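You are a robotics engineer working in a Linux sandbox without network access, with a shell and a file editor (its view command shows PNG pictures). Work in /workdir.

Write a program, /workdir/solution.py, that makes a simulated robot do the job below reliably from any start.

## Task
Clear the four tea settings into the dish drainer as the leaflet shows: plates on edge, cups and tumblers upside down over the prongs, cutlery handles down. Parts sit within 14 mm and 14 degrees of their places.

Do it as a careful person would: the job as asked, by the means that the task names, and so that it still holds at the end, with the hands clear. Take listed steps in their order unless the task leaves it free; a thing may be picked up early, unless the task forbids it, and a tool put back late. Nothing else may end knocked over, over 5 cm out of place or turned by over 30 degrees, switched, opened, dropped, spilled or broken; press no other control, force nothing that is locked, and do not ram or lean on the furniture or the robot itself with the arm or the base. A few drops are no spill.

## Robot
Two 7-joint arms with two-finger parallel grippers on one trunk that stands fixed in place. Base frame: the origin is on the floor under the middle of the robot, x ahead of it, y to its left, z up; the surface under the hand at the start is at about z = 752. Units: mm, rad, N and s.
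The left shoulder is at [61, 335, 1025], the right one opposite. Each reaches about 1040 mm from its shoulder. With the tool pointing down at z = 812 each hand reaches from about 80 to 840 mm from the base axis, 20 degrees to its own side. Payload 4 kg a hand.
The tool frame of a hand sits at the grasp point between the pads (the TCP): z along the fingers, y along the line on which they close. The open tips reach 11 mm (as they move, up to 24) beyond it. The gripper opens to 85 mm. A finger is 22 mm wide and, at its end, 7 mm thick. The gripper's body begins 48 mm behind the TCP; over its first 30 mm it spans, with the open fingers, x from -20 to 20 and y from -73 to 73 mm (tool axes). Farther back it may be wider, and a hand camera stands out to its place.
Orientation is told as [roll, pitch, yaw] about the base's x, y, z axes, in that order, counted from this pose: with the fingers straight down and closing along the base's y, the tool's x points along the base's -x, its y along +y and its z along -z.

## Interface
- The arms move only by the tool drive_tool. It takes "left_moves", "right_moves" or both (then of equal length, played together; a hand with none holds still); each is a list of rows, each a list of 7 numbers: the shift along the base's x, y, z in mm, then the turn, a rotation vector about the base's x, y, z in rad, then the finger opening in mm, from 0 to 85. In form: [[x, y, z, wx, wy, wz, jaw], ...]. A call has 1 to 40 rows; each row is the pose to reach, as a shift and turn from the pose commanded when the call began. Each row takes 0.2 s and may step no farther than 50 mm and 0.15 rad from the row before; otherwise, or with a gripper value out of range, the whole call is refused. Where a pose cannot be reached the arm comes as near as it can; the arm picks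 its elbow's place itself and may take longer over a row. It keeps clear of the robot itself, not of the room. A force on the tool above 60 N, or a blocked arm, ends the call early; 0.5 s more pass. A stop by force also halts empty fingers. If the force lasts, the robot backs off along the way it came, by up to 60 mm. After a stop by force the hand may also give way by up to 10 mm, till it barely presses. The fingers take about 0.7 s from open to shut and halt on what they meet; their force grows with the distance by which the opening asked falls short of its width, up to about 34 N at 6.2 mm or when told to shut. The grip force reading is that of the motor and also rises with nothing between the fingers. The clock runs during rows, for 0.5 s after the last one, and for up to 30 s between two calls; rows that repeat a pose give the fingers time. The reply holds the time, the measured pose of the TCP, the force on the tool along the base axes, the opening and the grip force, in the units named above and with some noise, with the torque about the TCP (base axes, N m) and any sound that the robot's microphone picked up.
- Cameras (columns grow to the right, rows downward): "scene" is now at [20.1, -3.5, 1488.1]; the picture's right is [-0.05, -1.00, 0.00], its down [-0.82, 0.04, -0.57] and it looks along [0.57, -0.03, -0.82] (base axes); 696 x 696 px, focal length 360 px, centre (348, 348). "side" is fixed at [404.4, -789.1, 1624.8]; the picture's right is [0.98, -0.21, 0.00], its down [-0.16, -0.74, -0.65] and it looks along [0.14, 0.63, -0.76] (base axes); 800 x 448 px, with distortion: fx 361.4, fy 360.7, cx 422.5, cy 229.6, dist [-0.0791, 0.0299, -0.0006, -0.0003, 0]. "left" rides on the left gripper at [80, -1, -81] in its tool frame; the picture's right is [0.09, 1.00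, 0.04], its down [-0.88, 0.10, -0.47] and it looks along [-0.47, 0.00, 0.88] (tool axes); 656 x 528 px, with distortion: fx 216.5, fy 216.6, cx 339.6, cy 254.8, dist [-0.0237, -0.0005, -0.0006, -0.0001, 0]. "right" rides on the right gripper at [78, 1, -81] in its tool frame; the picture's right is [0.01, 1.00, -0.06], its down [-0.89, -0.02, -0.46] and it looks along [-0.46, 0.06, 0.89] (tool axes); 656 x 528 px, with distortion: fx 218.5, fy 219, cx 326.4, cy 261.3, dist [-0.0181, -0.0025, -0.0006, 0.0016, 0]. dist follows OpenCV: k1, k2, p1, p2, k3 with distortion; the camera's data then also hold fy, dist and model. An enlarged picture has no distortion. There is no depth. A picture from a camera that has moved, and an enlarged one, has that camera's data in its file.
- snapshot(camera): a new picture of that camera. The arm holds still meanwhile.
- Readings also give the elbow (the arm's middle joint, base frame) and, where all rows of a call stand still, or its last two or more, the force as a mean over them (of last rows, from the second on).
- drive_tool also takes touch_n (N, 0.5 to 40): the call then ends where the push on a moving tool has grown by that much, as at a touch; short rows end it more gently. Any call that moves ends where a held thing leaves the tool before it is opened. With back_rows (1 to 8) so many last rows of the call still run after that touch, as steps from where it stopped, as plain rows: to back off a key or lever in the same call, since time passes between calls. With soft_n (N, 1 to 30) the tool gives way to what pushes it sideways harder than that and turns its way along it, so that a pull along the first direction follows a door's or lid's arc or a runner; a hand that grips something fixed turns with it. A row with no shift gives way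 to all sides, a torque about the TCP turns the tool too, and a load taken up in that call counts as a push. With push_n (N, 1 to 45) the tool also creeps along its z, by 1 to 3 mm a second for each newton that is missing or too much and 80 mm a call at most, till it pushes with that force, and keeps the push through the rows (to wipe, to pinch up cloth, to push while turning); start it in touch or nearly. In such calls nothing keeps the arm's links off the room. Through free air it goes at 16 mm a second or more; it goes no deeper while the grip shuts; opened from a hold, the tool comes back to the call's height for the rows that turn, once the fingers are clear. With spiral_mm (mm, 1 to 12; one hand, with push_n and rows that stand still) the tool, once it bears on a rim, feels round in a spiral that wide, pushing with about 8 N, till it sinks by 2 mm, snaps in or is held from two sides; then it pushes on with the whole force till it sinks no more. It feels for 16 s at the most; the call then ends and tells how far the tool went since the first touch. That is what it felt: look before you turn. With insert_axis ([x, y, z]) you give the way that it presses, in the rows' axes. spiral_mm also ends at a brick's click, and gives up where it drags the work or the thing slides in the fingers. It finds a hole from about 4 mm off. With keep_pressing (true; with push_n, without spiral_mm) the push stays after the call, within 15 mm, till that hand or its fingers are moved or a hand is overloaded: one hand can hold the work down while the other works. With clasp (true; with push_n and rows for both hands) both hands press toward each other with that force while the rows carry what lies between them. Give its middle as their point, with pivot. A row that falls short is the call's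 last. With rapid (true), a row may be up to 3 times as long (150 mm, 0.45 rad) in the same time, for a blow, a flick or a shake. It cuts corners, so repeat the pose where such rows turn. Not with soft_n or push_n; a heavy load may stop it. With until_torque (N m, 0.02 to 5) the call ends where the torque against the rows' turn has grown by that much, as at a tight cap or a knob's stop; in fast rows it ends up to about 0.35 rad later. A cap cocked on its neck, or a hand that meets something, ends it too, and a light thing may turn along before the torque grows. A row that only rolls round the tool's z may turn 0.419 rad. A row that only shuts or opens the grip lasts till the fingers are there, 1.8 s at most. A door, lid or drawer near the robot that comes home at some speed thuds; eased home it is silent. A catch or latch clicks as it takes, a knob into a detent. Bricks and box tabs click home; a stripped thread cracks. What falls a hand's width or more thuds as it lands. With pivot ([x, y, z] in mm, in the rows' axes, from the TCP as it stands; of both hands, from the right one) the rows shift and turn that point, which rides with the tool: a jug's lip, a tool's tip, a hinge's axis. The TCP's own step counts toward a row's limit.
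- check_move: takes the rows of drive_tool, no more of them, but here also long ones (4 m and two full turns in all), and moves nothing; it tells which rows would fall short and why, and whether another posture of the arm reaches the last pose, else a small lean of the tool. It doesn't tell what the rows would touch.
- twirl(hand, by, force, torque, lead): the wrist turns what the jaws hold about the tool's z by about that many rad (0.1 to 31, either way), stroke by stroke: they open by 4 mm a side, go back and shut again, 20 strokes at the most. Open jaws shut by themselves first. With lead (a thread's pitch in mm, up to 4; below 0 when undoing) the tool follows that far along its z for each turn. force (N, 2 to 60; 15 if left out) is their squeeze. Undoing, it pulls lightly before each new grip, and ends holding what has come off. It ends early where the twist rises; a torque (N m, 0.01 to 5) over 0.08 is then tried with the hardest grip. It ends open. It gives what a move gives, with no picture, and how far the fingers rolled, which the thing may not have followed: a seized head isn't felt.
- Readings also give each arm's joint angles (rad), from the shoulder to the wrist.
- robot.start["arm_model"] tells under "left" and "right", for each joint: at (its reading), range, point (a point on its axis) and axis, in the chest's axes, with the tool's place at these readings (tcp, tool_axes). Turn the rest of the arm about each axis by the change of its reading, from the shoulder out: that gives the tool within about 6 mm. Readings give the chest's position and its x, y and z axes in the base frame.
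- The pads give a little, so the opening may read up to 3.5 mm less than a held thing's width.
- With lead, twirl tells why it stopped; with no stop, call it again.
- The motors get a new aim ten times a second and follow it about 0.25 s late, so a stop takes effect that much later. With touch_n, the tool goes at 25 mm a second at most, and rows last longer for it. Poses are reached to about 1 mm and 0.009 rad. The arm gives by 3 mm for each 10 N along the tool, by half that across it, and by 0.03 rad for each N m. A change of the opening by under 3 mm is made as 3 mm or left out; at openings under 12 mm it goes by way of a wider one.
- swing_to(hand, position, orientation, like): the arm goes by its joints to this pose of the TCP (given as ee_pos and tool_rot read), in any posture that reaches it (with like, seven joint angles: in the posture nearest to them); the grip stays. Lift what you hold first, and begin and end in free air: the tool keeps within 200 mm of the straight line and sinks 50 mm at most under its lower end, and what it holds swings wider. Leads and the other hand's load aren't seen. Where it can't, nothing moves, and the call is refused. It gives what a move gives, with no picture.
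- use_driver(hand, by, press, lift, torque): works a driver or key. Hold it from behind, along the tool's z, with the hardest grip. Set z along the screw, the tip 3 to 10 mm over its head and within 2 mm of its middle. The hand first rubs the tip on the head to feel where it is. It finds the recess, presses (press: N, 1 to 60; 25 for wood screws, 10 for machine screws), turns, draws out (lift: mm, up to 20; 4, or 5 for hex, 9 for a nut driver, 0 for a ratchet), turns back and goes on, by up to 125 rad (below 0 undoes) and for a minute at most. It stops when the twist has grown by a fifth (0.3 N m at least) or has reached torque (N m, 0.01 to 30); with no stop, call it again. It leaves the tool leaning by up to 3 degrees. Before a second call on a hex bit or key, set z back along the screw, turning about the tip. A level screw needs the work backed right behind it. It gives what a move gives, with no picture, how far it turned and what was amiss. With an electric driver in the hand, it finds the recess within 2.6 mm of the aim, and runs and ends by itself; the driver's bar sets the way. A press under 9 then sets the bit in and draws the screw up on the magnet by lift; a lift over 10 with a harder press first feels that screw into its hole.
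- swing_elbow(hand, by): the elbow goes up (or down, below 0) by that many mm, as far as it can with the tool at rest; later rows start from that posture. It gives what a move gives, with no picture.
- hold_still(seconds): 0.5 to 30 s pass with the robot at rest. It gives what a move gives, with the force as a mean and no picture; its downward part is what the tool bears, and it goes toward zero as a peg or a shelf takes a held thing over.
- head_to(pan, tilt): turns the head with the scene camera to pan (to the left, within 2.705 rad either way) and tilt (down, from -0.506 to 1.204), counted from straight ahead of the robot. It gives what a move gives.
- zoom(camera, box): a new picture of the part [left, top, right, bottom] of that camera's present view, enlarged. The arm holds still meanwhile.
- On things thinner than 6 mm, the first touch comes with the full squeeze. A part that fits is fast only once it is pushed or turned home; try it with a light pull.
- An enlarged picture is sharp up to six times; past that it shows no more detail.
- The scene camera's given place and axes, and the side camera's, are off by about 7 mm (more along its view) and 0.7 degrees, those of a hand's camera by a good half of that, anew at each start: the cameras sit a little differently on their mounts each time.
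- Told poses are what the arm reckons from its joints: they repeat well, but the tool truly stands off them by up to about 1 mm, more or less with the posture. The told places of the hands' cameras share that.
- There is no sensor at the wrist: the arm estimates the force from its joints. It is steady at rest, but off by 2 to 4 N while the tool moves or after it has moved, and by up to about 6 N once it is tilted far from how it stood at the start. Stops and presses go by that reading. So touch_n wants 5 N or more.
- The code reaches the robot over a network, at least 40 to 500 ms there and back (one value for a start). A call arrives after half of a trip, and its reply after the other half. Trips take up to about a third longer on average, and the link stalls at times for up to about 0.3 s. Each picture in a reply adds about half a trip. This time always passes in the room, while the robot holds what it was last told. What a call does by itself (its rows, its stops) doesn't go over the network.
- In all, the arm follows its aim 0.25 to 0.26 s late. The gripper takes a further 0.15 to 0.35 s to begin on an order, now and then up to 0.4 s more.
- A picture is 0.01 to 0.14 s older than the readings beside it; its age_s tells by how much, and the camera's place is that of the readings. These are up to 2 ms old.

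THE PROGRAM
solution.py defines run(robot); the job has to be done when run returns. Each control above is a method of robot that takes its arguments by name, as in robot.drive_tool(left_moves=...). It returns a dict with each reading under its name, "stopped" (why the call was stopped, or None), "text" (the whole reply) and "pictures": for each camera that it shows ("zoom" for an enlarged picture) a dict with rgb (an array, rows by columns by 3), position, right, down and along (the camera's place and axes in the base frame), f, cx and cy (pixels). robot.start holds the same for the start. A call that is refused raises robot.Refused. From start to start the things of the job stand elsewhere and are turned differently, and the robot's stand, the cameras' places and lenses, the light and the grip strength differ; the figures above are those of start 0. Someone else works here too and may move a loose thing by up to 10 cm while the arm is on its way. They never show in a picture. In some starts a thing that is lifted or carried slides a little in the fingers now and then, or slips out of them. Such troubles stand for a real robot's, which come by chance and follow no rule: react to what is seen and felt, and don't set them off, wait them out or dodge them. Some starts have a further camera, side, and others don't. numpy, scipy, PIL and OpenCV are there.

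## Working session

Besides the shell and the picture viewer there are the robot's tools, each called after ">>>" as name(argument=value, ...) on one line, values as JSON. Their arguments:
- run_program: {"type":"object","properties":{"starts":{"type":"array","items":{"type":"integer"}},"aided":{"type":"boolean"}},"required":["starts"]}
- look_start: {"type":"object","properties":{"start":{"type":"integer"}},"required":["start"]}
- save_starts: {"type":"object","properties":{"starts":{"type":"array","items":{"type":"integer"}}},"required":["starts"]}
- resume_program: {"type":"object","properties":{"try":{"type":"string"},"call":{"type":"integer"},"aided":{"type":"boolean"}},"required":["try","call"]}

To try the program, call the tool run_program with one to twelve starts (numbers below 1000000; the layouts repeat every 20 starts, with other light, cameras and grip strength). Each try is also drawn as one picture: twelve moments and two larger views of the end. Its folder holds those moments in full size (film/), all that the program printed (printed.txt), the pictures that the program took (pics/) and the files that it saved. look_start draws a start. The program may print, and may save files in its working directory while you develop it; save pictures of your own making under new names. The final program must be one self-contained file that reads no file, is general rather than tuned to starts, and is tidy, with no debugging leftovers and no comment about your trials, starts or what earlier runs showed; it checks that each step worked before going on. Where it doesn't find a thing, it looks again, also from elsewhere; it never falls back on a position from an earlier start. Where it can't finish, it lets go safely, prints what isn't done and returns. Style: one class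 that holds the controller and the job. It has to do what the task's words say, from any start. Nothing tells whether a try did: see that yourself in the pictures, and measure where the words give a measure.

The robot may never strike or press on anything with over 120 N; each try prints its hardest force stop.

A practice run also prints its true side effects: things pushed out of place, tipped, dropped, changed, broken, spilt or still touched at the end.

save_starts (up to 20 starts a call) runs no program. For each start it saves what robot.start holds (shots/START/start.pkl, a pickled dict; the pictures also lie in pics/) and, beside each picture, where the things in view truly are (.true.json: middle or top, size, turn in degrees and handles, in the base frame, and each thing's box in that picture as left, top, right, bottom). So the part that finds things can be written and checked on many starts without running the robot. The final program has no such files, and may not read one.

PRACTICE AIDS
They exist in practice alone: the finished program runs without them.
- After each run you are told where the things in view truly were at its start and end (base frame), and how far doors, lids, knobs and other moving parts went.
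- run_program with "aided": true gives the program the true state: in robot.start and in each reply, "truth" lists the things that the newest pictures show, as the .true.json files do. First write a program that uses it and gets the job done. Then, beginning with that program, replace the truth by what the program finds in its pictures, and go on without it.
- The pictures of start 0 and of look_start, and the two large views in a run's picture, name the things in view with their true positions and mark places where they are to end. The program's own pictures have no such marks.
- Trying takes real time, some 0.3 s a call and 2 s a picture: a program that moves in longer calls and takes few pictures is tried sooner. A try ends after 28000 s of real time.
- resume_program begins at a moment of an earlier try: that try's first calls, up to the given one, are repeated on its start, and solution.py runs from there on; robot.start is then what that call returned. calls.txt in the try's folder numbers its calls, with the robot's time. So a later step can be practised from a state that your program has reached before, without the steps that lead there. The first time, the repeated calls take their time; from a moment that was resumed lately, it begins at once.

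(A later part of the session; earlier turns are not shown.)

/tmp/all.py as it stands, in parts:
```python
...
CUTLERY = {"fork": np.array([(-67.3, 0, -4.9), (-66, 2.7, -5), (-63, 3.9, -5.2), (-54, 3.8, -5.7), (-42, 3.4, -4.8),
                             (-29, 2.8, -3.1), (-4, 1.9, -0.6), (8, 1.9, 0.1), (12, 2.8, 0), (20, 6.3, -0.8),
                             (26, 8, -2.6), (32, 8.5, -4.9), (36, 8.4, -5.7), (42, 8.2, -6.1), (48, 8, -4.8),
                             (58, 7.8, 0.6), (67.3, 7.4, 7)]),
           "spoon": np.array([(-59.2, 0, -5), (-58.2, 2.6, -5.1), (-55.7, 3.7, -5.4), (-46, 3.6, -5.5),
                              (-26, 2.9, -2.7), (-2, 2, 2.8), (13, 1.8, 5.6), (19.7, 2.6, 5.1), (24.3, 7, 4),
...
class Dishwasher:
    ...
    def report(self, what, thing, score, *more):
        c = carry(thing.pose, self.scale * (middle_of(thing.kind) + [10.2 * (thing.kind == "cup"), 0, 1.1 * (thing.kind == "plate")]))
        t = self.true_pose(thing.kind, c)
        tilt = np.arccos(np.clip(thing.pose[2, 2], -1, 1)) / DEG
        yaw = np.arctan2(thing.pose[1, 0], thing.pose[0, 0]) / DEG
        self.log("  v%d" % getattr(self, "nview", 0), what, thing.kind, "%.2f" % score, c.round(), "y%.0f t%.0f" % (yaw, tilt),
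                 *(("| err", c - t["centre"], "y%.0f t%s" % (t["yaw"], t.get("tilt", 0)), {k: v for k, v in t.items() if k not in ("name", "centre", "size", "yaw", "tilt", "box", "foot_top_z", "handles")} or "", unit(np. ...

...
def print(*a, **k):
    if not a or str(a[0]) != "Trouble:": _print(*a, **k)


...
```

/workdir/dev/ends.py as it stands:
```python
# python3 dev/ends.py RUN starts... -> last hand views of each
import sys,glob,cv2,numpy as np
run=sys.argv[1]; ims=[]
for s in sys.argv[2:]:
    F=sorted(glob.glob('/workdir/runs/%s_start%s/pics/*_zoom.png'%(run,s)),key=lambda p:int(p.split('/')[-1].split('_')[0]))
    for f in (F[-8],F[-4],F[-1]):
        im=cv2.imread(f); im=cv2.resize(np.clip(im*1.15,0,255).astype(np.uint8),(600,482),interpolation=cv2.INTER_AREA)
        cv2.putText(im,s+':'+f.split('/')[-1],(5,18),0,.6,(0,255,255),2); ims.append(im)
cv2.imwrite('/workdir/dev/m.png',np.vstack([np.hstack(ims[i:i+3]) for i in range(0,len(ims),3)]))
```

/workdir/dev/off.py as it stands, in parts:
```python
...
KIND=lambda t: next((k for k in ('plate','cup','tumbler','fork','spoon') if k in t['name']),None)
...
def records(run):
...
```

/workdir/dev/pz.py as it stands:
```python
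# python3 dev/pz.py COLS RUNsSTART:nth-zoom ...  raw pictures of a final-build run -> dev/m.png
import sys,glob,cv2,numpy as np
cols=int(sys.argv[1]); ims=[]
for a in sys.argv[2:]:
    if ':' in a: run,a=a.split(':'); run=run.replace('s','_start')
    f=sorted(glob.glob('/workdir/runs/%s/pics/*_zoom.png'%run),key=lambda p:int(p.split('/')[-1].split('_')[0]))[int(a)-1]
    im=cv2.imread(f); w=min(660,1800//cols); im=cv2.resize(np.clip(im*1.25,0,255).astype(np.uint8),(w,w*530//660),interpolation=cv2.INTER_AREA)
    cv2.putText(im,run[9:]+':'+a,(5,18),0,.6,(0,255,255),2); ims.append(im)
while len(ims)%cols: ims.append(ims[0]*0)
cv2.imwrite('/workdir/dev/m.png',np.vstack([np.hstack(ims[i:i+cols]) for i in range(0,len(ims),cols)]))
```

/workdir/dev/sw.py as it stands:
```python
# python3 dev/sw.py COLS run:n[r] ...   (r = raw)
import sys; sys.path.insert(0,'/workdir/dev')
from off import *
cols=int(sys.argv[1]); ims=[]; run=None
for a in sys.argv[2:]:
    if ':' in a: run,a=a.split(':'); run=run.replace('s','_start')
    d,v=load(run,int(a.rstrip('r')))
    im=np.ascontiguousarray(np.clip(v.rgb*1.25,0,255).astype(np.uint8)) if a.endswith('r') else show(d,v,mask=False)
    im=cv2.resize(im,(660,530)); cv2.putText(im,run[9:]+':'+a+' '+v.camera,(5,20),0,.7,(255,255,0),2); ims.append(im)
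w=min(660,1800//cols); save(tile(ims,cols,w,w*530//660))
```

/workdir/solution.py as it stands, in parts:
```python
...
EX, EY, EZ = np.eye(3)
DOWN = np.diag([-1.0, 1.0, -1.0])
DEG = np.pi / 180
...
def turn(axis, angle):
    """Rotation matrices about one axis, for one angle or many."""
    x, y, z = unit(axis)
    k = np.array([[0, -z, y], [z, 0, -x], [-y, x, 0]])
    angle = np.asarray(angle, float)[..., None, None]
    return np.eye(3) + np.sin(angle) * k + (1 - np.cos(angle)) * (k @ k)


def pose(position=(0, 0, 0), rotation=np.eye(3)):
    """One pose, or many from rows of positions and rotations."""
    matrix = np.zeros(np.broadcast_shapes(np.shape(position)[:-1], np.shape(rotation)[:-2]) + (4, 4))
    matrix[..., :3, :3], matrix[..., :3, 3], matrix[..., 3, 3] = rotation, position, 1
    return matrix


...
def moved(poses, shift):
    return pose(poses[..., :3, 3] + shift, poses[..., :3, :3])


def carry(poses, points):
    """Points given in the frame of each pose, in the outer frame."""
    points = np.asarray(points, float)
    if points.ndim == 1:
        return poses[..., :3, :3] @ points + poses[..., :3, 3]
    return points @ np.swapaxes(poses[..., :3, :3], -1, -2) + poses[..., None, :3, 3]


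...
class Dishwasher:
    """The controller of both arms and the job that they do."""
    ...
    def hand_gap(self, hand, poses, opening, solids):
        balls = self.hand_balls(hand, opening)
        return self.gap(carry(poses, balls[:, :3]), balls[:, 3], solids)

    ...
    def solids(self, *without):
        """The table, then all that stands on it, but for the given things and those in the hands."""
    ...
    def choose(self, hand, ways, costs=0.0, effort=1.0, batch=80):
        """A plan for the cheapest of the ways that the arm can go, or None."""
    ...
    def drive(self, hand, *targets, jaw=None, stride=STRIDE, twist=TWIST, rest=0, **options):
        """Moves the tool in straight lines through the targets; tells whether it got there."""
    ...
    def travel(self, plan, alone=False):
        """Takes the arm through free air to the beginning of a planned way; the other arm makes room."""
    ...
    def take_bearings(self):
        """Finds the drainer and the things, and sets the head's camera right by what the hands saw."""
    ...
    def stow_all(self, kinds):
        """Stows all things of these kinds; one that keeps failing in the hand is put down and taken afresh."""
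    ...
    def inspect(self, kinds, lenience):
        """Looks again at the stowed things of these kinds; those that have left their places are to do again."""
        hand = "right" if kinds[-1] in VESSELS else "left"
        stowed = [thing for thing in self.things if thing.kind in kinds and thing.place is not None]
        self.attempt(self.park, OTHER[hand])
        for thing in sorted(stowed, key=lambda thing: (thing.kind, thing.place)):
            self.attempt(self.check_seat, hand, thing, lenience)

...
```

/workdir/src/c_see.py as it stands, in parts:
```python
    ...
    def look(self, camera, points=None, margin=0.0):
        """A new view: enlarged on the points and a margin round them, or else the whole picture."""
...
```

```bash
cd /workdir
cat src/b_arm.py
```

```text
    # ------------------------------------------------------------------ kinematics

    def tool(self, hand):
        rotation = Rotation.from_euler("xyz", self.state[hand + "_tool_rot"]).as_matrix()
        return pose(self.state[hand + "_ee_pos"], rotation @ DOWN)

    def joints(self, hand):
        return np.array(self.state[hand + "_joint angles"])

    def opening(self, hand):
        return self.state[hand + "_opening"]

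    def read_arm(self, hand):
        model = self.robot.start["arm_model"][hand]
        chest = pose(self.state["chest position"], np.transpose(self.state["chest axes"]))
        tool = pose(model["tcp"], Rotation.from_matrix(np.transpose(model["tool_axes"])).as_matrix())
        low, high = np.transpose(model["range"])
        return Record(at=np.array(model["at"]), low=low, high=high, points=carry(chest, model["point"]),
                      axes=unit(model["axis"]) @ chest[:3, :3].T, tool=chest @ tool)

    def forward(self, hand, q):
        """Joint points, joint axes and tool poses for rows of joint angles."""
        arm = self.arm[hand]
        chain = np.tile(np.eye(4), (len(q), 1, 1))
        link = chain.copy()
        points, directions = [], []
        for point, axis, angle in zip(arm.points, arm.axes, (q - arm.at).T):
            points.append(carry(chain, point))
            directions.append(chain[:, :3, :3] @ axis)
            link[:, :3, :3] = turn(axis, angle)
            link[:, :3, 3] = point - link[:, :3, :3] @ point
            chain = chain @ link
        return np.stack(points, 1), np.stack(directions, 1), chain @ arm.tool

    def solve(self, hand, q, targets, rounds=6, oriented=True):
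        """The joint angles near q that reach the targets, and the room left to the joints' ends."""
        q = np.array(q)
        for remaining in range(rounds, -1, -1):
            points, directions, tools = self.forward(hand, q)
            offset = targets[:, :3, :3] @ np.swapaxes(tools[:, :3, :3], 1, 2)
            twist = (offset - np.swapaxes(offset, 1, 2))[:, (2, 0, 1), (1, 2, 0)] / 2
            error = np.concatenate([(targets[:, :3, 3] - tools[:, :3, 3]) / 400, twist * oriented], 1)
            if not remaining:
                break
            levers = np.cross(directions, tools[:, None, :3, 3] - points)
            rates = np.concatenate([levers / 400, directions * oriented], 2)
            normal = np.swapaxes(rates, 1, 2) @ rates + 2e-4 * np.eye(6)
            step = (rates @ np.linalg.solve(normal, error[..., None]))[..., 0]
            q += step / np.maximum(1, np.abs(step).max(1, keepdims=True) / 0.4)
        arm = self.arm[hand]
        room = np.minimum(q - arm.low - [0, 0, 0, 0.2, 0, 0, 0], arm.high - q).min(1)
        return q, np.where(length(error, axis=1) < 2e-3, room, -1.0)

    def postures(self, hand, targets):
        """Arm postures for each target, over elbow places and both bends of the wrist."""
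        arm, side = self.arm[hand], SIDE[hand]
        shoulder = np.r_[arm.points[0, :2], arm.points[1, 2]]
        upper, lower = length(arm.points[3] - arm.points[1]), length(arm.points[5] - arm.points[3])
        wrists = targets[:, :3, 3] - length(arm.tool[:3, 3] - arm.points[5]) * targets[:, :3, 2] - shoulder
        span = length(wrists, axis=1)
        within = np.flatnonzero((span > 250) & (span < upper + lower - 3))
        index, swivel, bend = (a.ravel() for a in np.meshgrid(within, (-0.7, -0.3, 0.1, 0.45, 0.8, 1.15), (1, -1)))
        if not len(index):
            return index, np.zeros((0, 7))
        wrist, span = wrists[index], span[index, None]
        outward = side * unit(np.cross(EZ, wrist))
        upward = side * np.cross(unit(wrist), outward)
        along = (upper ** 2 - lower ** 2 + span ** 2) / (2 * span)
        bulge = np.cos(swivel)[:, None] * upward + np.sin(swivel)[:, None] * outward
        elbow = along * unit(wrist) + np.sqrt(upper ** 2 - along ** 2) * bulge
        frame, angles = np.tile(np.eye(3), (len(index), 1, 1)), []
        for direction, sign in ((unit(elbow), 1), (unit(wrist - elbow), 1), (targets[index, :3, 2], bend)):
            x, y, z = np.einsum("nij,ni->jn", frame, direction)
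            angles += [np.arctan2(sign * y, sign * x), sign * np.arccos(np.clip(z, -1, 1))]
            frame = frame @ turn(EZ, angles[-2]) @ turn(EY, angles[-1])
        x, y, _ = np.einsum("nij,ni->jn", frame, -targets[index, :3, 0])
        seeds = np.stack(angles + [np.arctan2(y, x)], 1) * [-side, 1, side, 1, side, 1, side]
        q, room = self.solve(hand, seeds, targets[index], 4)
        good = room > 0.08
        return index[good], q[good]

    # ------------------------------------------------------------------- clearance

    @staticmethod
    def tip(opening):
        """How far the finger tips reach beyond the TCP at this opening."""
        return np.sqrt(57.5 ** 2 - (opening / 2 - 5.7) ** 2) - 33.0

    def hand_balls(self, hand, opening):
        """Balls (x, y, z, radius) in the tool frame that cover the gripper and the wrist."""
        half, tip = opening / 2, self.tip(opening)
        crank = 0.8 * (1 - opening / 85) - 0.12
        knuckle = np.array([28 + 31.7 * np.cos(crank), -83.5 + 31.7 * np.sin(crank)])
        joint = np.array([half + 22, tip - 51])
        finger = [(7.5, half + 4, tip - 4, 4), (2.5, half + 4, tip - 4, 4)]
        finger += [(4.5, half + 7, tip - back, 7.5) for back in (13, 23, 33)]
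        finger += [(11, half + 9, tip - 45, 9), (11, (half + 22) / 2, (tip - 122) / 2, 9)]
        finger += [(5, *(joint + part * (knuckle - joint)), 10) for part in (0, 0.33, 0.67, 1)]
        balls = [(a * x, b * y, z, r) for x, y, z, r in finger for a in (-1, 1) for b in (-1, 1)]
        balls += [(0, -14, -72, 26), (0, 14, -72, 26), (0, 0, -103, 42), (0, 0, -135, 44), (-35, 0, -110, 22)]
        balls += [(55, y, -152, 22) for y in (-30, 0, 30)]
        balls += [(0, 0, z, 47) for z in (-175, -215, -260, -309)]
        balls.append((*carry(self.mount[hand], (0, 0, -12)), 30))
        return np.array(balls)

    def arm_balls(self, hand, q):
        """Middles of the balls of 55 mm radius that cover the upper arm and the forearm."""
        points = self.forward(hand, q)[0]
        parts = np.linspace(0.2, 1, 5)[None, :, None]
        return np.concatenate([points[:, [a]] + parts * (points[:, [b]] - points[:, [a]])
                               for a, b in ((1, 3), (3, 5))], 1)

    @staticmethod
    def box(frame, low, high):
        low, high = np.asarray(low, float), np.asarray(high, float)
        return Record(into=inverse(frame @ pose((low + high) / 2)), half=(high - low) / 2)

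    @staticmethod
    def ring(frame, inner, outer, low, high):
        return Record(into=inverse(frame @ pose((0, 0, (low + high) / 2))), radius=(inner + outer) / 2,
                      half=np.array([outer - inner, high - low]) / 2)

    @staticmethod
    def gap(points, radii, solids):
        """The least distance between each row of balls and the solids."""
        least = np.full(points.shape[:-2], 200.0)
        for solid in solids:
            local = points @ solid.into[:3, :3].T + solid.into[:3, 3]
            if len(solid.half) == 2:
                local = np.stack([np.hypot(local[..., 0], local[..., 1]) - solid.radius, local[..., 2]], -1)
            outside = length(np.maximum(np.abs(local) - solid.half, 0), axis=-1)
            least = np.minimum(least, (outside - radii).min(-1))
        return least

    def hand_gap(self, hand, poses, opening, solids):
        balls = self.hand_balls(hand, opening)
        return self.gap(carry(poses, balls[:, :3]), balls[:, 3], solids)

    def solids_of(self, kind, frame):
        if kind == "plate":
            rings, boxes = [(0, 44, 0, 6), (44, 51, 3, 11), (51, 58, 8, 15), (58, 74.7, 13, 18)], []
        elif kind in VESSELS:
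            rings = [(0, ROUND[kind].mouth[0] - 0.5, 0, ROUND[kind].mouth[1])]
            boxes = [((20, -3.5, 12), (45, 3.5, 46))] * (kind == "cup")
        else:
            edge = edge_of(kind)
            parts = [np.r_[edge[k:k + 4], edge[k:k + 4] * [1, -1, 1]] for k in range(0, len(edge) - 1, 3)]
            rings, boxes = [], [(part.min(0) - EZ, part.max(0) + EZ) for part in parts]
        return ([self.ring(frame, *self.scale * np.array(ring)) for ring in rings]
                + [self.box(frame, *self.scale * np.array(box)) for box in boxes])

    def rack_solids(self):
        s = self.scale
        boxes = [((-210, -143, 0), (210, 143, RACK_FLOOR)), BLOCK]
        boxes += [((-190, v - 2.5, 0), (-15, v + 2.5, PEG_TOP)) for v in (26.6, 80)]
        boxes += [((-210, v - 2.5, 0), (-4, v + 2.5, 31)) for v in (10.6, 95.6)]
        boxes += [((-210, v - 3, 0), (210, v + 3, 34)) for v in (-140, 140)]
        boxes += [((u - 3, -143, 0), (u + 3, 143, 34)) for u in (-207, 207)]
        boxes += [((u - 2, v - 2, 0), (u + 2, v + 2, PRONG_TOP[kind])) for kind, u in PRONG_U.items() for v in PRONG_V]
        return [self.box(self.rack, s * np.array(low), s * np.array(high)) for low, high in boxes]

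    def solids(self, *without):
        """The table, then all that stands on it, but for the given things and those in the hands."""
        skipped = [id(thing) for thing in (*without, *self.held.values())]
        solids = [self.box(np.eye(4), (-300, -1500, 0), (2500, 1500, self.table))] + self.furniture
        solids += [] if self.rack is None else self.rack_solids()
        for thing in self.things:
            if id(thing) not in skipped and thing.pose is not None:
                solids += self.solids_of(thing.kind, thing.pose)
        return solids

    def body_balls(self, hand, q, loaded=True):
        """Middles and radii of the balls that cover an arm with its hand and load, for rows of joint angles."""
        balls = self.hand_balls(hand, self.opening(hand))
        if loaded and self.held[hand]:
            balls = np.r_[balls, self.load_balls(self.held[hand])]
        links = self.arm_balls(hand, q)
        points = np.concatenate([carry(self.forward(hand, q)[2], balls[:, :3]), links], 1)
        return points, np.r_[balls[:, 3], np.full(links.shape[1], 55.0)]

    def load_balls(self, thing):
        if thing.kind == "plate":
            balls = [(*(58 * heading(a) + 10 * EZ), 18) for a in np.arange(12) * 30 * DEG] + [(0, 0, 10, 25)]
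        elif thing.kind in VESSELS:
            balls = [(0, 0, z, 31) for z in (18, ROUND[thing.kind].mouth[1] - 18)] + [(30, 0, 28, 18)]
        else:
            balls = [(x, 0, 0, 12) for x in range(-60, 61, 20)]
        balls = self.scale * np.array(balls, float)
        return np.c_[carry(thing.grip, balls[:, :3]), balls[:, 3]]

    def gap_between_arms(self, hand, q, other_q=None, thinnest=8):
        """The distance between the arms with their loads; the robot wants its thick links farther apart."""
        other_q = self.joints(OTHER[hand])[None] if other_q is None else other_q
        (points, radii), (others, other_radii) = (
            (points[:, radii > thinnest], (radii + 22 * (radii > 45))[radii > thinnest])
            for points, radii in (self.body_balls(hand, q), self.body_balls(OTHER[hand], other_q)))
        apart = length(points[:, :, None] - others[:, None], axis=-1)
        return (apart - radii[:, None] - other_radii).min((1, 2))

    def path_gaps(self, hand, path):
        """The clearance of an arm with its load at each step of a path of joint angles."""
        return np.minimum(self.gap(*self.body_balls(hand, path), self.solids()), self.gap_between_arms(hand, path))

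    # -------------------------------------------------------------------- planning

    def strain(self, hand, first, ways):
        """How awkward it is to go each way (a row of poses) from each first posture."""
        q, room, bend, stride = first, np.inf, np.inf, 0.0
        for step in range(ways.shape[1]):
            following, left = self.solve(hand, q, ways[:, step], 6 if step else 1)
            stride = np.maximum(stride, np.abs(following - q).max(1))
            q, room = following, np.minimum(room, left)
            bend = np.minimum(bend, q[:, 5] * np.sign(first[:, 5]))
        gap = self.gap(self.arm_balls(hand, q)[:, :-1], 55.0, self.solids())
        strain = (0.8 * (first[:, 5] < 0) + 12 * np.maximum(0, 0.35 - room) + 6 * np.maximum(0, 0.4 - bend)
                  + 3 * np.maximum(0, 0.3 - first[:, 1]) + 0.5 * np.maximum(0, np.abs(first[:, 2] + 0.5) - 0.5))
        return np.where((room < 0.08) | (gap < 15) | (bend < 0.1) | (stride > 1.2), np.inf, strain)

    def best_postures(self, hand, ways, effort):
        """For each way its best first posture and the cost of taking that up."""
        index, first = self.postures(hand, ways[:, 0])
        costs, best = np.full(len(ways), np.inf), np.zeros((len(ways), 7))
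        if len(index):
            change = np.abs(first - self.joints(hand))
            cost = effort * (0.5 * change.max(1) + 0.1 * change.sum(1)) + self.strain(hand, first, ways[index])
            for k in np.argsort(-cost):
                costs[index[k]], best[index[k]] = cost[k], first[k]
        return best, costs

    def choose(self, hand, ways, costs=0.0, effort=1.0, batch=80):
        """A plan for the cheapest of the ways that the arm can go, or None."""
        ways, costs = np.asarray(ways), costs + self.variety * self.random.random(len(ways))
        order = [k for k in np.argsort(costs, kind="stable") if np.isfinite(costs[k])]
        found = None
        for begin in range(0, len(order), batch):
            part = order[begin:begin + batch]
            if found and found.cost < costs[part[0]] + 0.5:
                break
            q, extra = self.best_postures(hand, ways[part], effort)
            total = extra + costs[part]
            k = int(np.argmin(total))
            if total[k] < (found.cost if found else np.inf):
                found = Record(hand=hand, index=part[k], way=ways[part[k]], q=q[k], cost=total[k])
        return found

    # ---------------------------------------------------------------------- moving

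    @staticmethod
    def steps(start, targets, stride, twist):
        """Poses from start through the targets, no farther apart than stride and twist."""
        poses = []
        for target in targets:
            change = difference(start, target)
            count = int(max(1, np.ceil(length(change[:3]) / stride), np.ceil(length(change[3:]) / twist)))
            poses += [nudged(start, change * k / count) for k in range(1, count + 1)]
            start = target
        return poses

    def note(self, hand, reply, target):
        """Takes in the reply to a move and tells whether the tool got to its target."""
        self.state.update(reply)
        error = difference(self.tool(hand), target)
        arrived = not reply["stopped"] and length(error[:3]) < 6 and length(error[3:]) < 0.05
        self.aim[hand] = target if arrived else self.tool(hand)
        if not arrived or "sound" in reply["text"]: self.log("   short:", hand, reply["stopped"], error.round(2), self.joints(hand), [l for l in reply["text"].split("\n") if not l.startswith(("left_", "right_", "chest", "head"))])  # DEBUG
        if "left the tool" in (reply["stopped"] or ""):
            self.state.update(self.robot.hold_still(seconds=2.0))
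        self.check_hold()
        return arrived

    def check_hold(self):
        """Moves the held things along with the hands, and tells from the fingers if one is gone or has rolled flat."""
        for hand, thing in self.held.items():
            if not thing:
                continue
            thing.pose, opening = self.tool(hand) @ thing.grip, self.opening(hand)
            if opening < (thing.width - 12 if thing.kind in VESSELS else 1.0):
                self.held[hand] = None
                self.forget(thing)
                raise RuntimeError(f"a {thing.kind} slipped out of the {hand} hand")
            if thing.kind in CUTLERY and opening < thing.width - 7:
                thing.grip, thing.width, thing.flat = self.pinched_head(thing.kind), opening, True
                raise RuntimeError(f"a {thing.kind} has rolled flat between the fingers")

    def drive(self, hand, *targets, jaw=None, stride=STRIDE, twist=TWIST, rest=0, **options):
        """Moves the tool in straight lines through the targets; tells whether it got there."""
        if jaw is not None:
            self.jaw[hand] = float(np.clip(jaw, 0, 85))
        poses = self.steps(self.aim[hand], targets, stride, twist) + [targets[-1]] * rest
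        for begin in range(0, len(poses), 40):
            part = poses[begin:begin + 40]
            rows = [difference(self.aim[hand], step).tolist() + [self.jaw[hand]] for step in part]
            if not self.note(hand, self.robot.drive_tool(**{hand + "_moves": rows}, **options), part[-1]):
                return False
        return True

    def grip(self, hand, *openings, rest=1):
        """Takes the fingers through these openings and returns the one that they end at."""
        openings = [float(np.clip(opening, 0, 85)) for opening in openings]
        self.jaw[hand] = openings[-1]
        rows = [[0.0] * 6 + [opening] for opening in openings + openings[-1:] * rest]
        self.note(hand, self.robot.drive_tool(**{hand + "_moves": rows}), self.aim[hand])
        return self.opening(hand)

    def swing(self, hand, q):
        target = self.forward(hand, q[None])[2][0]
        rotation = target[:3, :3] @ DOWN
        yaw = np.arctan2(rotation[1, 0], rotation[0, 0])
        rest = turn(EZ, -yaw) @ rotation
        angles = [np.arctan2(-rest[1, 2], rest[1, 1]), np.arctan2(-rest[2, 0], rest[0, 0]), yaw]
        reply = self.robot.swing_to(hand=hand, position=target[:3, 3].tolist(),
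                                    orientation=[float(a) for a in angles], like=q.tolist())
        return self.note(hand, reply, target)

    def follow(self, hand, poses):
        """The joint angles with which the arm would follow these poses, or None where it could not."""
        path = [self.joints(hand)]
        for step in poses:
            q, room = self.solve(hand, path[-1][None], step[None], 3)
            if room[0] < 0.05 or np.abs(q[0] - path[-1]).max() > 0.4:
                return None
            path.append(q[0])

    def is_clear(self, hand, path, wanted):
        """Whether a path keeps the wanted clearance, or near its ends at least the one that they have."""
        gaps = self.path_gaps(hand, path)
        gone = np.r_[0, np.cumsum(np.abs(np.diff(path, axis=0)).max(1))]
        needed = np.minimum(gaps[0] - 2 + 25 * gone, gaps[-1] - 2 + 25 * (gone[-1] - gone))
        return bool(np.all(gaps >= np.minimum(needed, wanted)))

    @staticmethod
    def blend(start, end):
        return np.linspace(start, end, int(np.abs(end - start).max() / 0.07) + 4)

    def paths(self, hand, goal):
        """Paths of joint angles to a posture, with the TCP on a straight line, then on arches and detours."""
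        plain = self.blend(self.joints(hand), goal)
        tools = self.forward(hand, plain)[2]
        part = np.linspace(0, 1, len(plain))[:, None]
        line = tools[0, :3, 3] + part * (tools[-1, :3, 3] - tools[0, :3, 3])
        arch = np.minimum(1, 3.5 * np.minimum(part, 1 - part))
        inward = np.r_[480, SIDE[hand] * 330, 0] - line.mean(0) * [1, 1, 0]
        detours = self.random.uniform((-220, -200, 30), (80, 200, 300), (20, 3))
        for bulge in (*np.outer((0, 50, 110), EZ), *np.outer((60, 140, 240), EZ) + inward, *detours):
            tools[:, :3, 3] = line + arch * bulge
            path, room = self.solve(hand, plain, tools, 8, oriented=False)
            if room[1:-1].min() > min(0.03, room[0] - 0.03):
                yield path
        yield plain

    def can_swing(self, hand, start, end, wanted):
        path = self.blend(start, end)
        points = self.forward(hand, path)[2][:, :3, 3]
        line = np.linspace(points[0], points[-1], len(points))
        return (length(points - line, axis=1).max() < 120 and points[:, 2].min() > line[:, 2].min() - 30
                and self.is_clear(hand, path, wanted))

    def driven_way(self, plan, path, wanted):
        """Poses along a path by which the arm can be driven into a posture fit for the plan, or None."""
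        hand = plan.hand
        tools = self.forward(hand, path)[2]
        marks = [self.aim[hand]]
        for here, following in zip(tools[1:], tools[2:]):
            change = difference(marks[-1], following)
            if length(change[:3]) > STRIDE or length(change[3:]) > TWIST:
                marks.append(here)
        marks = marks[1:] + [plan.way[0]]
        driven = self.follow(hand, self.steps(self.aim[hand], marks, STRIDE, TWIST))
        if driven is None or np.abs(driven[:, 5]).min() < 0.25 or np.abs(driven[-1] - plan.q).max() > 0.9:
            return None
        reached, planned = self.strain(hand, np.array([driven[-1], plan.q]), np.array([plan.way] * 2))
        return marks if reached < planned + 0.4 and self.is_clear(hand, driven, wanted) else None

    def swing_along(self, hand, path, wanted):
        at, last = 0, len(path) - 1
        farthest = last
        while at < last:
            ahead = range(farthest, at, -3)
            to = next((k for k in ahead if self.can_swing(hand, path[at], path[k], wanted - 5)), ahead[-1])
            try:
                if not self.swing(hand, path[to]):
                    return False
                at, farthest = to, last
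            except self.robot.Refused:
                if to - at < 2:
                    return False
                farthest = (at + to) // 2
        return True

    def make_room(self, plan):
        """Takes the other arm as far aside as a plan needs."""
        hand = plan.hand
        passing = next(self.paths(hand, plan.q))
        gaps, aside = self.gap_between_arms(hand, passing), None
        for place in PARKING:
            if gaps[-1] < 80 or gaps.min() < min(45, gaps[0] - 5):
                aside = self.plan_parking(OTHER[hand], place)
                gaps = self.gap_between_arms(hand, passing, aside.q[None])
        if aside:
            self.travel(aside, alone=True)

    def travel(self, plan, alone=False):
        """Takes the arm through free air to the beginning of a planned way; the other arm makes room."""
        hand, blocked = plan.hand, 0
        if not alone:
            self.make_room(plan)
        for wanted in (30, 30, 15, 8):
            paths = islice(self.paths(hand, plan.q), 2 * blocked, None)
            path = next((path for path in paths if self.is_clear(hand, path, wanted)), None)
            if path is not None:
                marks = self.driven_way(plan, path, wanted)
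                if self.drive(hand, *marks) if marks else self.swing_along(hand, path, wanted):
                    return
                blocked += 1
        raise RuntimeError(f"the {hand} arm finds no free way")

    def plan_parking(self, hand, place):
        position = (place[0], SIDE[hand] * place[1], self.table + 270)
        ways = pose(position, turn(EZ, np.arange(0, 360, 20) * DEG) @ DOWN)[:, None]
        return required(self.choose(hand, ways), f"the {hand} arm can't get out of the way")

    def park(self, hand):
        """Takes the hand up and out to its own side."""
        self.travel(self.plan_parking(hand, PARKING[0]))

    def inner_first(self):
        return sorted(HANDS, key=lambda hand: SIDE[hand] * self.aim[hand][1, 3])
```

```bash
cd /workdir && grep -n "def viewpoint" -A12 src/c_see.py; grep -n "def look\b" -B1 -A22 src/c_see.py; cat build.sh
cat > dev/top.py <<'P'

def _top(self):
    self.take_bearings()
    self.limit = 330 if abs(self.rack[0, 3] - 559) < 8 and abs(self.rack[1, 3] + 152) < 8 else 900
    self.stow_all(("spoon",))
    self.inspect(("spoon",), 1.0)
    hand = "left"
    for thing in sorted([t for t in self.things if t.kind == "spoon" and t.place is not None], key=lambda t: t.place):
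        head = carry(thing.pose, (40, 0, 4))
        for dist in (150,):
            tools = pose(rotation=turn(EZ, np.arange(0, 360, 20) * DEG) @ DOWN)
            tools = moved(tools, head + dist * thing.pose[:3, 0] - (tools @ self.mount[hand])[:, :3, 3])
            self.travel(self.choose(hand, tools[:, None], np.where(self.hand_gap(hand, tools, 85, self.solids()) > 15, 0, np.inf)))
            self.drive(hand, self.aim[hand], rest=3)
            self.look(hand, head, 30)
            self.report("TOP", thing, 0)
Dishwasher.clear_table = _top
P
sh build.sh; cat dev/top.py >> solution.py
```

```text
184:    def viewpoint(self, hand, target, distance, rotation, sight=(0.0, -0.1)):
185-        """The tool pose with this rotation from which the hand's camera shows the target so far right and down."""
186-        return pose(target - rotation @ carry(self.mount[hand], distance * np.r_[sight, 1]), rotation)
187-
188-    def calibrate(self):
189-        """Looks at the cutlery block from several sides with each hand."""
190-        sightings = self.find_drainer()
191-        for hand in HANDS:
192-            count = len(sightings)
193-            for spin, lean, bearing, distance in ((0, 25, 0, 300), (50, 38, -60, 230), (100, 12, 0, 210),
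194-                                                  (150, 30, 40, 260), (100, 30, 0, 300), (20, 20, -30, 250)):
195-                if len(sightings) == count + 4:
196-                    break
43-
44:    def look(self, camera, points=None, margin=0.0):
45-        """A new view: enlarged on the points and a margin round them, or else the whole picture."""
46-        if points is not None:
47-            told = self.tool(camera) @ self.mount[camera] if camera in HANDS else None
48-            whole = self.view_of(camera, self.lens[camera], told)
49-            around = margin * np.r_[whole.pose[:3, :3].T, -whole.pose[:3, :3].T]
50-            pixels = self.project(whole, (np.reshape(points, (-1, 1, 3)) + around).reshape(-1, 3))
51-            size = np.array(whole.rgb.shape[1::-1])
52-            low, high = np.clip(pixels.min(0), 0, size), np.clip(pixels.max(0), 0, size)
53-            if (high - low).min() > 12:
54-                return self.zoom(camera, (*low, *high))
55-        self.lens[camera] = self.robot.snapshot(camera=camera)["pictures"][camera]
56-        return self.view_of(camera, self.lens[camera])
57-
58-    def survey(self, gain):
59-        """A view of the whole table from the head, pieced together and so many times enlarged, with the arms aside."""
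60-        for hand in self.inner_first():
61-            self.travel(self.aside.setdefault(hand, self.plan_parking(hand, PARKING[1])))
62-        view = self.view_of("scene", self.lens["scene"])
63-        height, width = view.rgb.shape[:2]
64-        side, top = width // gain, height // 2 - width // 4
65-        view.focal, view.centre = gain * view.focal, gain * (view.centre - (0, top))
66-        view.rgb, view.distortion = np.zeros((side * gain ** 2 // 2, side * gain ** 2, 3), np.uint8), ()
cd /workdir; cat src/[a-y]_*.py dev/debug.py > solution.py; python3 -c "import solution"
```

>>> run_program(starts=[10,11,15], aided=true)

```text
start 10: the program ran to its end; ended at 381 s after 257 calls; force stops 0; side effects: none; picture: runs/041_start10/film.png
truly, at the start (base frame, mm): dish drainer middle [559.0, -152.0, 806.0], turned -86.0 degrees; blue cake plate middle [483.0, 208.0, 766.0], turned -92.0 degrees; cake fork middle [484.0, 229.0, 778.0], turned -2.0 degrees; coffee spoon middle [484.0, 191.0, 776.0], turned 178.0 degrees; blue cup middle [456.0, -615.0, 784.0], turned 83.0 degrees; yellow tumbler middle [550.0, 335.0, 796.0], turned 108.0 degrees; blue cake plate middle [654.0, 186.0, 766.0], turned -123.0 degrees; cake fork middle [666.0, 203.0, 778.0], turned -33.0 degrees; coffee spoon middle [643.0, 164.0, 777.0], turned 147.0 degrees; blue cup middle [648.0, 366.0, 784.0], turned 86.0 degrees; yellow tumbler middle [548.0, -613.0, 796.0], turned 73.0 degrees; blue cake plate middle [375.0, -473.0, 766.0], turned -110.0 degrees; cake fork middle [382.0, -453.0, 778.0], turned -19.0 degrees; coffee spoon middle [367.0, -493.0, 776.0], turned 160.0 degrees; blue cup middle [652.0, -599.0, 784.0], turned -37.0 degrees;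 yellow tumbler middle [461.0, 331.0, 796.0], turned -122.0 degrees
truly, at the end (base frame, mm): dish drainer middle [559.0, -152.0, 806.0], turned -86.0 degrees; blue cake plate middle [483.0, 208.0, 766.0], turned -92.0 degrees; cake fork middle [484.0, 229.0, 778.0], turned -2.0 degrees; coffee spoon middle [443.0, -109.0, 828.0], turned 86.0 degrees; blue cup middle [456.0, -615.0, 784.0], turned 83.0 degrees; yellow tumbler middle [550.0, 335.0, 796.0], turned 108.0 degrees; blue cake plate middle [654.0, 186.0, 766.0], turned -123.0 degrees; cake fork middle [666.0, 203.0, 778.0], turned -33.0 degrees; coffee spoon middle [440.0, -64.0, 828.0], turned 92.0 degrees; blue cup middle [648.0, 366.0, 784.0], turned 86.0 degrees; yellow tumbler middle [548.0, -613.0, 796.0], turned 73.0 degrees; blue cake plate middle [375.0, -473.0, 766.0], turned -110.0 degrees; cake fork middle [382.0, -453.0, 778.0], turned -19.0 degrees; coffee spoon middle [433.0, 25.0, 828.0], turned 94.0 degrees; blue cup middle [652.0, -599.0, 784.0], turned -37.0 degrees; yellow tumbler middle [461.0, 331.0, 796.0], turned -122.0 degrees

start 11: the program ran to its end; ended at 451 s after 248 calls; force stops 0; side effects: none; picture: runs/041_start11/film.png
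truly, at the start (base frame, mm): dish drainer middle [529.0, 73.0, 800.0], turned -85.0 degrees; blue cake plate middle [429.0, 399.0, 763.0], turned -53.0 degrees; cake fork middle [417.0, 415.0, 774.0], turned 37.0 degrees; coffee spoon middle [439.0, 387.0, 772.0], turned -143.0 degrees; blue cup middle [395.0, 557.0, 780.0], turned 118.0 degrees; yellow tumbler middle [515.0, 526.0, 791.0], turned 102.0 degrees; blue cake plate middle [646.0, 393.0, 763.0], turned -122.0 degrees; cake fork middle [656.0, 410.0, 774.0], turned -31.0 degrees; coffee spoon middle [635.0, 373.0, 773.0], turned 149.0 degrees; blue cup middle [672.0, 595.0, 780.0], turned -73.0 degrees; yellow tumbler middle [627.0, 538.0, 791.0], turned 68.0 degrees; blue cake plate middle [473.0, -254.0, 763.0], turned -81.0 degrees; cake fork middle [470.0, -234.0, 774.0], turned 9.0 degrees; coffee spoon middle [473.0, -268.0, 772.0], turned -1.0 degrees; blue cup middle [554.0, -405.0, 780.0], turned -34.0 degrees; yellow tumbler middle [475.0, -442.0, 791.0], turned -102.0 degrees
truly, at the end (base frame, mm): dish drainer middle [529.0, 73.0, 800.0], turned -85.0 degrees; blue cake plate middle [429.0, 399.0, 763.0], turned -53.0 degrees; cake fork middle [417.0, 415.0, 774.0], turned 37.0 degrees; coffee spoon middle [417.0, 112.0, 821.0], turned 97.0 degrees; blue cup middle [395.0, 557.0, 780.0], turned 118.0 degrees; yellow tumbler middle [515.0, 526.0, 791.0], turned 102.0 degrees; blue cake plate middle [646.0, 393.0, 763.0], turned -122.0 degrees; cake fork middle [656.0, 410.0, 774.0], turned -31.0 degrees; coffee spoon middle [411.0, 155.0, 821.0], turned 109.0 degrees; blue cup middle [672.0, 595.0, 780.0], turned -73.0 degrees; yellow tumbler middle [627.0, 538.0, 791.0], turned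 68.0 degrees; blue cake plate middle [473.0, -254.0, 763.0], turned -81.0 degrees; cake fork middle [470.0, -234.0, 774.0], turned 9.0 degrees; coffee spoon middle [408.0, 240.0, 821.0], turned 92.0 degrees; blue cup middle [554.0, -405.0, 780.0], turned -34.0 degrees; yellow tumbler middle [475.0, -442.0, 791.0], turned -102.0 degrees

start 15: the program ran to its end; ended at 358 s after 247 calls; force stops 0; side effects: none; picture: runs/041_start15/film.png
truly, at the start (base frame, mm): dish drainer middle [476.0, 28.0, 790.0], turned -93.0 degrees; blue cake plate middle [419.0, 356.0, 753.0], turned -70.0 degrees; cake fork middle [413.0, 375.0, 764.0], turned 20.0 degrees; coffee spoon middle [426.0, 342.0, 762.0], turned -158.0 degrees; blue cup middle [495.0, 509.0, 770.0], turned -9.0 degrees; yellow tumbler middle [363.0, -449.0, 781.0], turned 87.0 degrees; blue cake plate middle [620.0, 344.0, 753.0], turned -93.0 degrees; cake fork middle [621.0, 363.0, 764.0], turned -3.0 degrees; coffee spoon middle [623.0, 333.0, 762.0], turned 179.0 degrees; blue cup middle [440.0, -493.0, 770.0], turned 2.0 degrees; yellow tumbler middle [679.0, 467.0, 781.0], turned 68.0 degrees; blue cake plate middle [395.0, -290.0, 753.0], turned 7.0 degrees; cake fork middle [376.0, -292.0, 765.0], turned 104.0 degrees; coffee spoon middle [409.0, -287.0, 762.0], turned -83.0 degrees; blue cup middle [651.0, -434.0, 770.0], turned -28.0 degrees; yellow tumbler middle [592.0, 489.0, 781.0], turned -130.0 degrees
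truly, at the end (base frame, mm): dish drainer middle [476.0, 28.0, 790.0], turned -93.0 degrees; blue cake plate middle [419.0, 356.0, 753.0], turned -70.0 degrees; cake fork middle [413.0, 375.0, 764.0], turned 20.0 degrees; coffee spoon middle [378.0, 81.0, 811.0], turned 37.0 degrees; blue cup middle [495.0, 509.0, 770.0], turned -9.0 degrees; yellow tumbler middle [363.0, -449.0, 781.0], turned 87.0 degrees; blue cake plate middle [620.0, 344.0, 753.0], turned -93.0 degrees; cake fork middle [621.0, 363.0, 764.0], turned -3.0 degrees; coffee spoon middle [380.0, 123.0, 811.0], turned 52.0 degrees; blue cup middle [440.0, -493.0, 770.0], turned 2.0 degrees; yellow tumbler middle [679.0, 467.0, 781.0], turned 68.0 degrees; blue cake plate middle [395.0, -290.0, 753.0], turned 7.0 degrees; cake fork middle [376.0, -292.0, 765.0], turned 104.0 degrees; coffee spoon middle [384.0, 208.0, 811.0], turned 51.0 degrees; blue cup middle [651.0, -434.0, 770.0], turned -28.0 degrees; yellow tumbler middle [592.0, 489.0, 781.0], turned -130.0 degrees
```

```bash
cd /workdir && cp sol_040.py solution.py; grep -v "refit\|drainer" runs/041_start15/log.txt | cut -c1-210 | sed -n 1,200p | grep -v "found" | tail -75
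```

```text
  53 leaflet [ 739.  -120.3  744.3] -9.0
  86 rack [475.   27.7 744.3] 0.965 misfit 0.42 16
  86 ===== spoon 0
  93 pick left handle cost 0.2 z [ 0.  0. -1.] jaw 19 [-0.2  0.4 -0.2  2.   0.2  0.7 -0.5]
 100 gripped 6.4 want 6.0 [1.0, 0.8, 0.5]
 103 meet cost 1.9 [-301.   32.  188.] [-0.9  0.9 -0.6  1.5 -0.3  1.2 -1. ] [ 0.6  0.8 -0.1  1.1 -0.7  0.8 -1.9]
 112   v32 FIT spoon 0.58 [521. 359. 895.] y-90 t43 | err [ 0.7 -0.3  0.1] y-90 t45  [-0.  -0.5 -0.5] d [ 0.2 -2.7  0.3  1.6  0.3 -0.3] 0 0.61 0.61 0.50
 119 taken 23.2 want 23.4 [-2.0, -3.4, -0.4] [-2.0, 2.8, 0.4]
 122 place right 3 cost 1.0 z [-0.  0. -1.] [ 0.8  0.5 -0.2  1.3  0.1  1.3 -2.6]
 126   v34 FIT spoon 0.59 [372.  80. 879.] y69 t91 | err [ 0.6 -0.4  0.9] y89 t92  [-0.3  2.9 -0.1] d [-0.2  0.   0.2 -0.7  0.2  0.1] 0 0.67 0.36
 134    short: right stopped in row 11 (right hand): the force on the tool changed by as much as was asked; the commanded pose now lies on the row's line, as far along as the tool got [ 0.2 -0.9 -8.5  0.  -0.  
 134 touched 0.5249520366947991 [-1.2, 0.3, 0.6]
 135 seated at 0.7 [-0.8, 0.7, 0.3]
 142   v37 FIT spoon 0.56 [372.  80. 811.] y87 t94 | err [ 0.  -1.   0.2] y86 t95  [-0.2  3.  -0.3] d [ 0.3 -0.2 -0.6 -0.6 -0.   0.7] 0 0.49 0.60
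 142 SEAT spoon 3 [-0.9 -0.2  0.1] [-0.  -4.1  0.7]
 142 ===== spoon 0
 148 pick left handle cost 0.7 z [ 0. -0. -1.] jaw 19 [-0.3  0.8 -0.6  1.3  0.5  1.1 -0.3]
 155 gripped 5.6 want 6.0 [0.4, 2.6, 2.0]
 157 meet cost 1.9 [-301.   32.  188.] [-0.9  0.9 -0.6  1.5 -0.3  1.2 -1.1] [ 0.6  0.8 -0.1  1.1 -0.7  0.8 -1.9]
 169   v42 FIT spoon 0.56 [520. 360. 893.] y-90 t43 | err [ 0.2  0.3 -0.9] y-91 t44  [0.1 1.4 1.5] d [-0.  -0.6 -1.   1.9  0.2 -0.1] 0 0.48 0.57 0.57
 176 taken 23.2 want 23.4 [-2.4, -2.1, 1.5] [-0.4, 2.2, -2.5]
 179 place right 2 cost 1.0 z [-0.  0. -1.] [ 1.2  0.6  0.5  1.1 -0.3  1.4 -2.4]
 183   v44 FIT spoon 0.51 [375. 121. 880.] y-8 t90 | err [0.6 0.1 0.5] y121 t91  [-0.2  0.   0. ] d [-0.   0.4  1.3 -0.   0.5  0.2] 0 0.60 0.24
 191    short: right stopped in row 11 (right hand): the force on the tool changed by as much as was asked; the commanded pose now lies on the row's line, as far along as the tool got [-0.  -0.2 -8.  -0.  -0.  
 191 touched 0.008718920840919964 [-1.8, 0.2, 1.4]
 192 seated at -0.0 [-1.8, -0.1, 1.1]
 199   v47 FIT spoon 0.50 [375. 121. 811.] y84 t98 | err [ 0.7 -1.6 -0.4] y92 t97  [-0.8 -0.7  0.1] d [ 0.5 -1.1 -0.5 -4.6  0.8  2.5] 0 0.52 0.46
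 199 SEAT spoon 2 [ 0.2  0.6 -0.5] [-0.6 -7.9  2.7]
 199 ===== spoon 0
 204 pick right handle cost 0.4 z [-0.  0. -1.] jaw 19 [ 0.6  0.4  0.7  2.1 -0.5  0.7 -1.1]
 212 gripped 6.0 want 6.0 [-0.5, -1.0, 1.5]
 215 meet cost 4.3 [289.  47. 165.] [-0.7  1.  -1.   1.4  0.3  1.5  1. ] [ 0.1  1.3 -0.8  1.  -0.6  1.  -1.7]
 229   v52 FIT spoon 0.60 [ 489. -310.  892.] y68 t31 | err [-0.4 -0.4 -0.6] y67 t32  [ 0.  -0.   0.1] d [-1.4 -1.5 -1.8 -0.7  0.7  0.2] 0 0.54 0.54 0.68
 236 taken 23.2 want 23.4 [-2.1, 1.9, -2.1] [-2.1, -3.0, 1.5]
 238 place left 0 cost 2.1 z [ 0. -0. -1.] [-0.6  0.4 -1.3  1.8  0.4  1.2  0.8]
 249   v54 FIT spoon 0.53 [377. 206. 879.] y-140 t90 | err [ 0.2 -1.1  0.8] y106 t91  [ 0.3  3.8 -0.1] d [-0.1  0.3  0.8  0.4 -0.   0.1] 0 0.61 0.36
 256    short: left stopped in row 8 (left hand): the force on the tool changed by as much as was asked; the commanded pose now lies on the row's line, as far along as the tool got [ 0.4  0.6 -8.8  0.   0.  -0.
 256 touched 0.7513832424336897 [0.0, 2.2, -1.5]
 257 seated at 0.8 [0.0, 2.2, -1.6]
 264   v57 FIT spoon 0.53 [380. 206. 812.] y94 t97 | err [ 1.1 -1.6  0.7] y84 t97  [ 0.5  0.3 -0. ] d [ 1.9  0.1 -0.1 -3.1 -0.3 -1.3] 0 0.56 0.49
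 264 SEAT spoon 0 [-0.1  2.   0.6] [ 0.9 -6.8 -1.3]
 264 ===== spoon 0
 268 pick right handle cost 0.3 z [ 0.  0. -1.] jaw 19 [-0.1  0.7 -0.2  1.5  0.1  0.9  0.3]
 276 gripped 6.0 want 6.0 [-0.6, -1.1, 1.1]
 278 meet cost 3.4 [315. -17. 153.] [-0.7  0.6 -0.2  2.  -1.1  1.   0.9] [ 1.4  1.1 -0.1  1.8  2.2  1.5  1.1]
 292   v62 FIT spoon 0.59 [ 489. -307.  894.] y152 t52 d [-0.1  1.3 -0.8 -0.1 -0.9 -1.4] 0 0.47 0.58 0.65
 299 taken 23.2 want 23.4 [0.0, 2.6, -2.0] [-2.2, -2.5, -0.5]
 302 place left 1 cost 1.7 z [-0.  0. -1.] [-0.4  0.4 -1.2  1.8  0.4  1.2  0.7]
 311   v64 FIT spoon 0.54 [376. 165. 878.] y80 t90 d [ 0.5 -0.  -0.5 -0.6  0.1 -0. ] 0 0.63 0.29
 318    short: left stopped in row 10 (left hand): the force on the tool changed by as much as was asked; the commanded pose now lies on the row's line, as far along as the tool got [-0.2 -0.2 -7.9 -0.  -0.  -0
 318 touched -0.12786333265023586 [0.4, 3.2, -0.8]
 319 seated at -0.1 [0.7, 3.6, -1.8]
 326   v67 FIT spoon 0.50 [383. 164. 811.] y42 t94 | err [ 2.7 40.6  0.1] y52 t97  [ 2.2  2.7 -0.5] d [ 6.1 -1.5  0.2 -1.   4.9  1. ] 0 0.55 0.43
 326 SEAT spoon 1 [0.1 6.6 0.1] [-4.7 -4.5  1.3]
 326 ===== inspect
 334   v69 FIT spoon 0.57 [384. 206. 811.] y51 t97 | err [-0.1 -1.7 -0.4] y51 t97  [ 1.5  0.3 -0.2] d [ 3.8 -0.1 -1.1  0.1  6.  -0.8] 0 0.58 0.53
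 334 SEAT spoon 0 [-0.2  5.9 -0.4] [-5.1 -7.1 -1.7]
 337   v71 FIT spoon 0.51 [382. 164. 811.] y29 t94 | err [ 1.7 41.1  0.2] y52 t97  [ 0.4  3.4 -0.4] d [-1.   0.5  0.1  0.6  1.7 -0.2] 0 0.59 0.41
 337 SEAT spoon 1 [-0.4  5.6  0.2] [-6.5 -3.9  1.1]
 340   v73 FIT spoon 0.52 [380. 122. 810.] y52 t97 | err [ 0.3 -1.4 -0.9] y52 t97  [ 1.9  0.4 -0.2] d [ 5.6  0.2 -0.5  1.1  4.3 -1.1] 0 0.59 0.42
 340 SEAT spoon 2 [-0.3  6.2 -1. ] [-5.  -6.8  1.8]
 344   v75 FIT spoon 0.61 [379.  80. 810.] y33 t93 | err [ 1.1 -0.8 -0.7] y37 t95  [ 1.6  3.6 -0.5] d [ 7.1  0.2 -0.9  0.9  5.6  5.2] 0 0.51 0.68
 344 SEAT spoon 3 [-1.4  6.9 -0.8] [-5.5 -3.4  6.1]
 350   v76 TOP spoon 0.00 [384. 206. 811.] y51 t97 | err [-0.1 -1.7 -0.4] y51 t97  [ 1.5  0.3 -0.2]
 353   v77 TOP spoon 0.00 [382. 164. 811.] y29 t94 | err [ 1.7 41.1  0.2] y52 t97  [ 0.4  3.4 -0.4]
 356   v78 TOP spoon 0.00 [380. 122. 810.] y52 t97 | err [ 0.3 -1.4 -0.9] y52 t97  [ 1.9  0.4 -0.2]
 358   v79 TOP spoon 0.00 [379.  80. 810.] y33 t93 | err [ 1.1 -0.8 -0.7] y37 t95  [ 1.6  3.6 -0.5]
 358 MEM ['258324', '80392']
```

```bash
cd /workdir/dev && export OMP_NUM_THREADS=1 OPENBLAS_NUM_THREADS=1; cat > t44.py <<'P'
from off import *
run=sys.argv[1].replace('s','_start'); last=None
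for r in records(run)[0]:
    now=[(t['name'][-5:],t['centre'],t['yaw'],t.get('tilt')) for t in r['truth'] if 'drainer' in t['name'] or (KIND(t) in CUTLERY and t.get('tilt',0)>70 and t['centre'][2]<r['table']+90)]
    if now!=last: print(r['n'],round(r['state']['clock']),r['camera'],now)
    last=now
P
python3 -W ignore t44.py 041s15 | tail -14 | cut -c1-260; python3 -W ignore sw.py 3 041s15:76r 77r 78r 79r 041s11:$(grep TOP ../runs/041_start11/log.txt | sed -n 3p | sed 's/.*v\([0-9]*\) TOP.*/\1/')r $(grep TOP ../runs/041_start11/log.txt | sed -n 4p | sed 's/.*v\([0-9]*\) TOP.*/\1/')r && echo ok; grep "SEAT\|TROUBLE" ../runs/041_start11/log.txt; sed -n '/^2[01][0-9] /p' ../runs/041_start15/calls.txt | tr '\n' ';'
```

```text
1 5 scene [('ainer', [476.0, 28.0, 790.0], -93.0, 0)]
36 142 right [('ainer', [476.0, 28.0, 790.0], -93.0, 0), ('spoon', [372.0, 81.0, 811.0], 86.0, 95)]
46 199 right [('ainer', [476.0, 28.0, 790.0], -93.0, 0), ('spoon', [378.0, 81.0, 811.0], 37.0, 95), ('spoon', [374.0, 123.0, 811.0], 92.0, 97)]
56 264 left [('ainer', [476.0, 28.0, 790.0], -93.0, 0), ('spoon', [378.0, 81.0, 811.0], 37.0, 95), ('spoon', [376.0, 123.0, 811.0], 83.0, 97), ('spoon', [379.0, 208.0, 811.0], 84.0, 97)]
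66 326 left [('ainer', [476.0, 28.0, 790.0], -93.0, 0), ('spoon', [378.0, 81.0, 811.0], 37.0, 95), ('spoon', [380.0, 123.0, 811.0], 52.0, 97), ('spoon', [384.0, 208.0, 811.0], 51.0, 97)]
ok
 183 SEAT spoon 3 [-1.2  0.  -1.7] [-0.2 -6.6  3.6]
 253 SEAT spoon 2 [-0.5  0.3 -1.6] [ 0.3 -5.3  3.6]
 328 SEAT spoon 0 [ 1.1 -0.8 -0. ] [-1.2 -5.9 -3.2]
 405 SEAT spoon 1 [-1.9  1.9  0.1] [ 2.  -3.   7.5]
 415 SEAT spoon 0 [ 1.4 -1.4  0.3] [-1.9 -6.3 -3.3]
 420 SEAT spoon 1 [-1.7  1.9  0.3] [ 2.  -3.2  8.1]
 425 SEAT spoon 2 [-0.3 -2.1  0.1] [ 4.1 -5.9  7.4]
 430 SEAT spoon 3 [-1.8 -1.6 -2.3] [-1.  -5.3  3.6]
200 300.4 s drive_tool;201 301.6 s drive_tool;202 308.6 s drive_tool;203 309.9 s drive_tool;204 310.7 s drive_tool;205 310.8 s zoom;206 311.0 s zoom;207 311.6 s zoom;208 312.6 s drive_tool;209 315.8 s drive_tool;210 318.4 s drive_tool;211 319.2 s drive_tool;212 320.7 s drive_tool;213 321.7 s drive_tool;214 322.5 s drive_tool;215 324.2 s drive_tool;216 325.7 s drive_tool;217 325.8 s zoom;218 326.0 s zoom;219 331.3 s swing_to;
```

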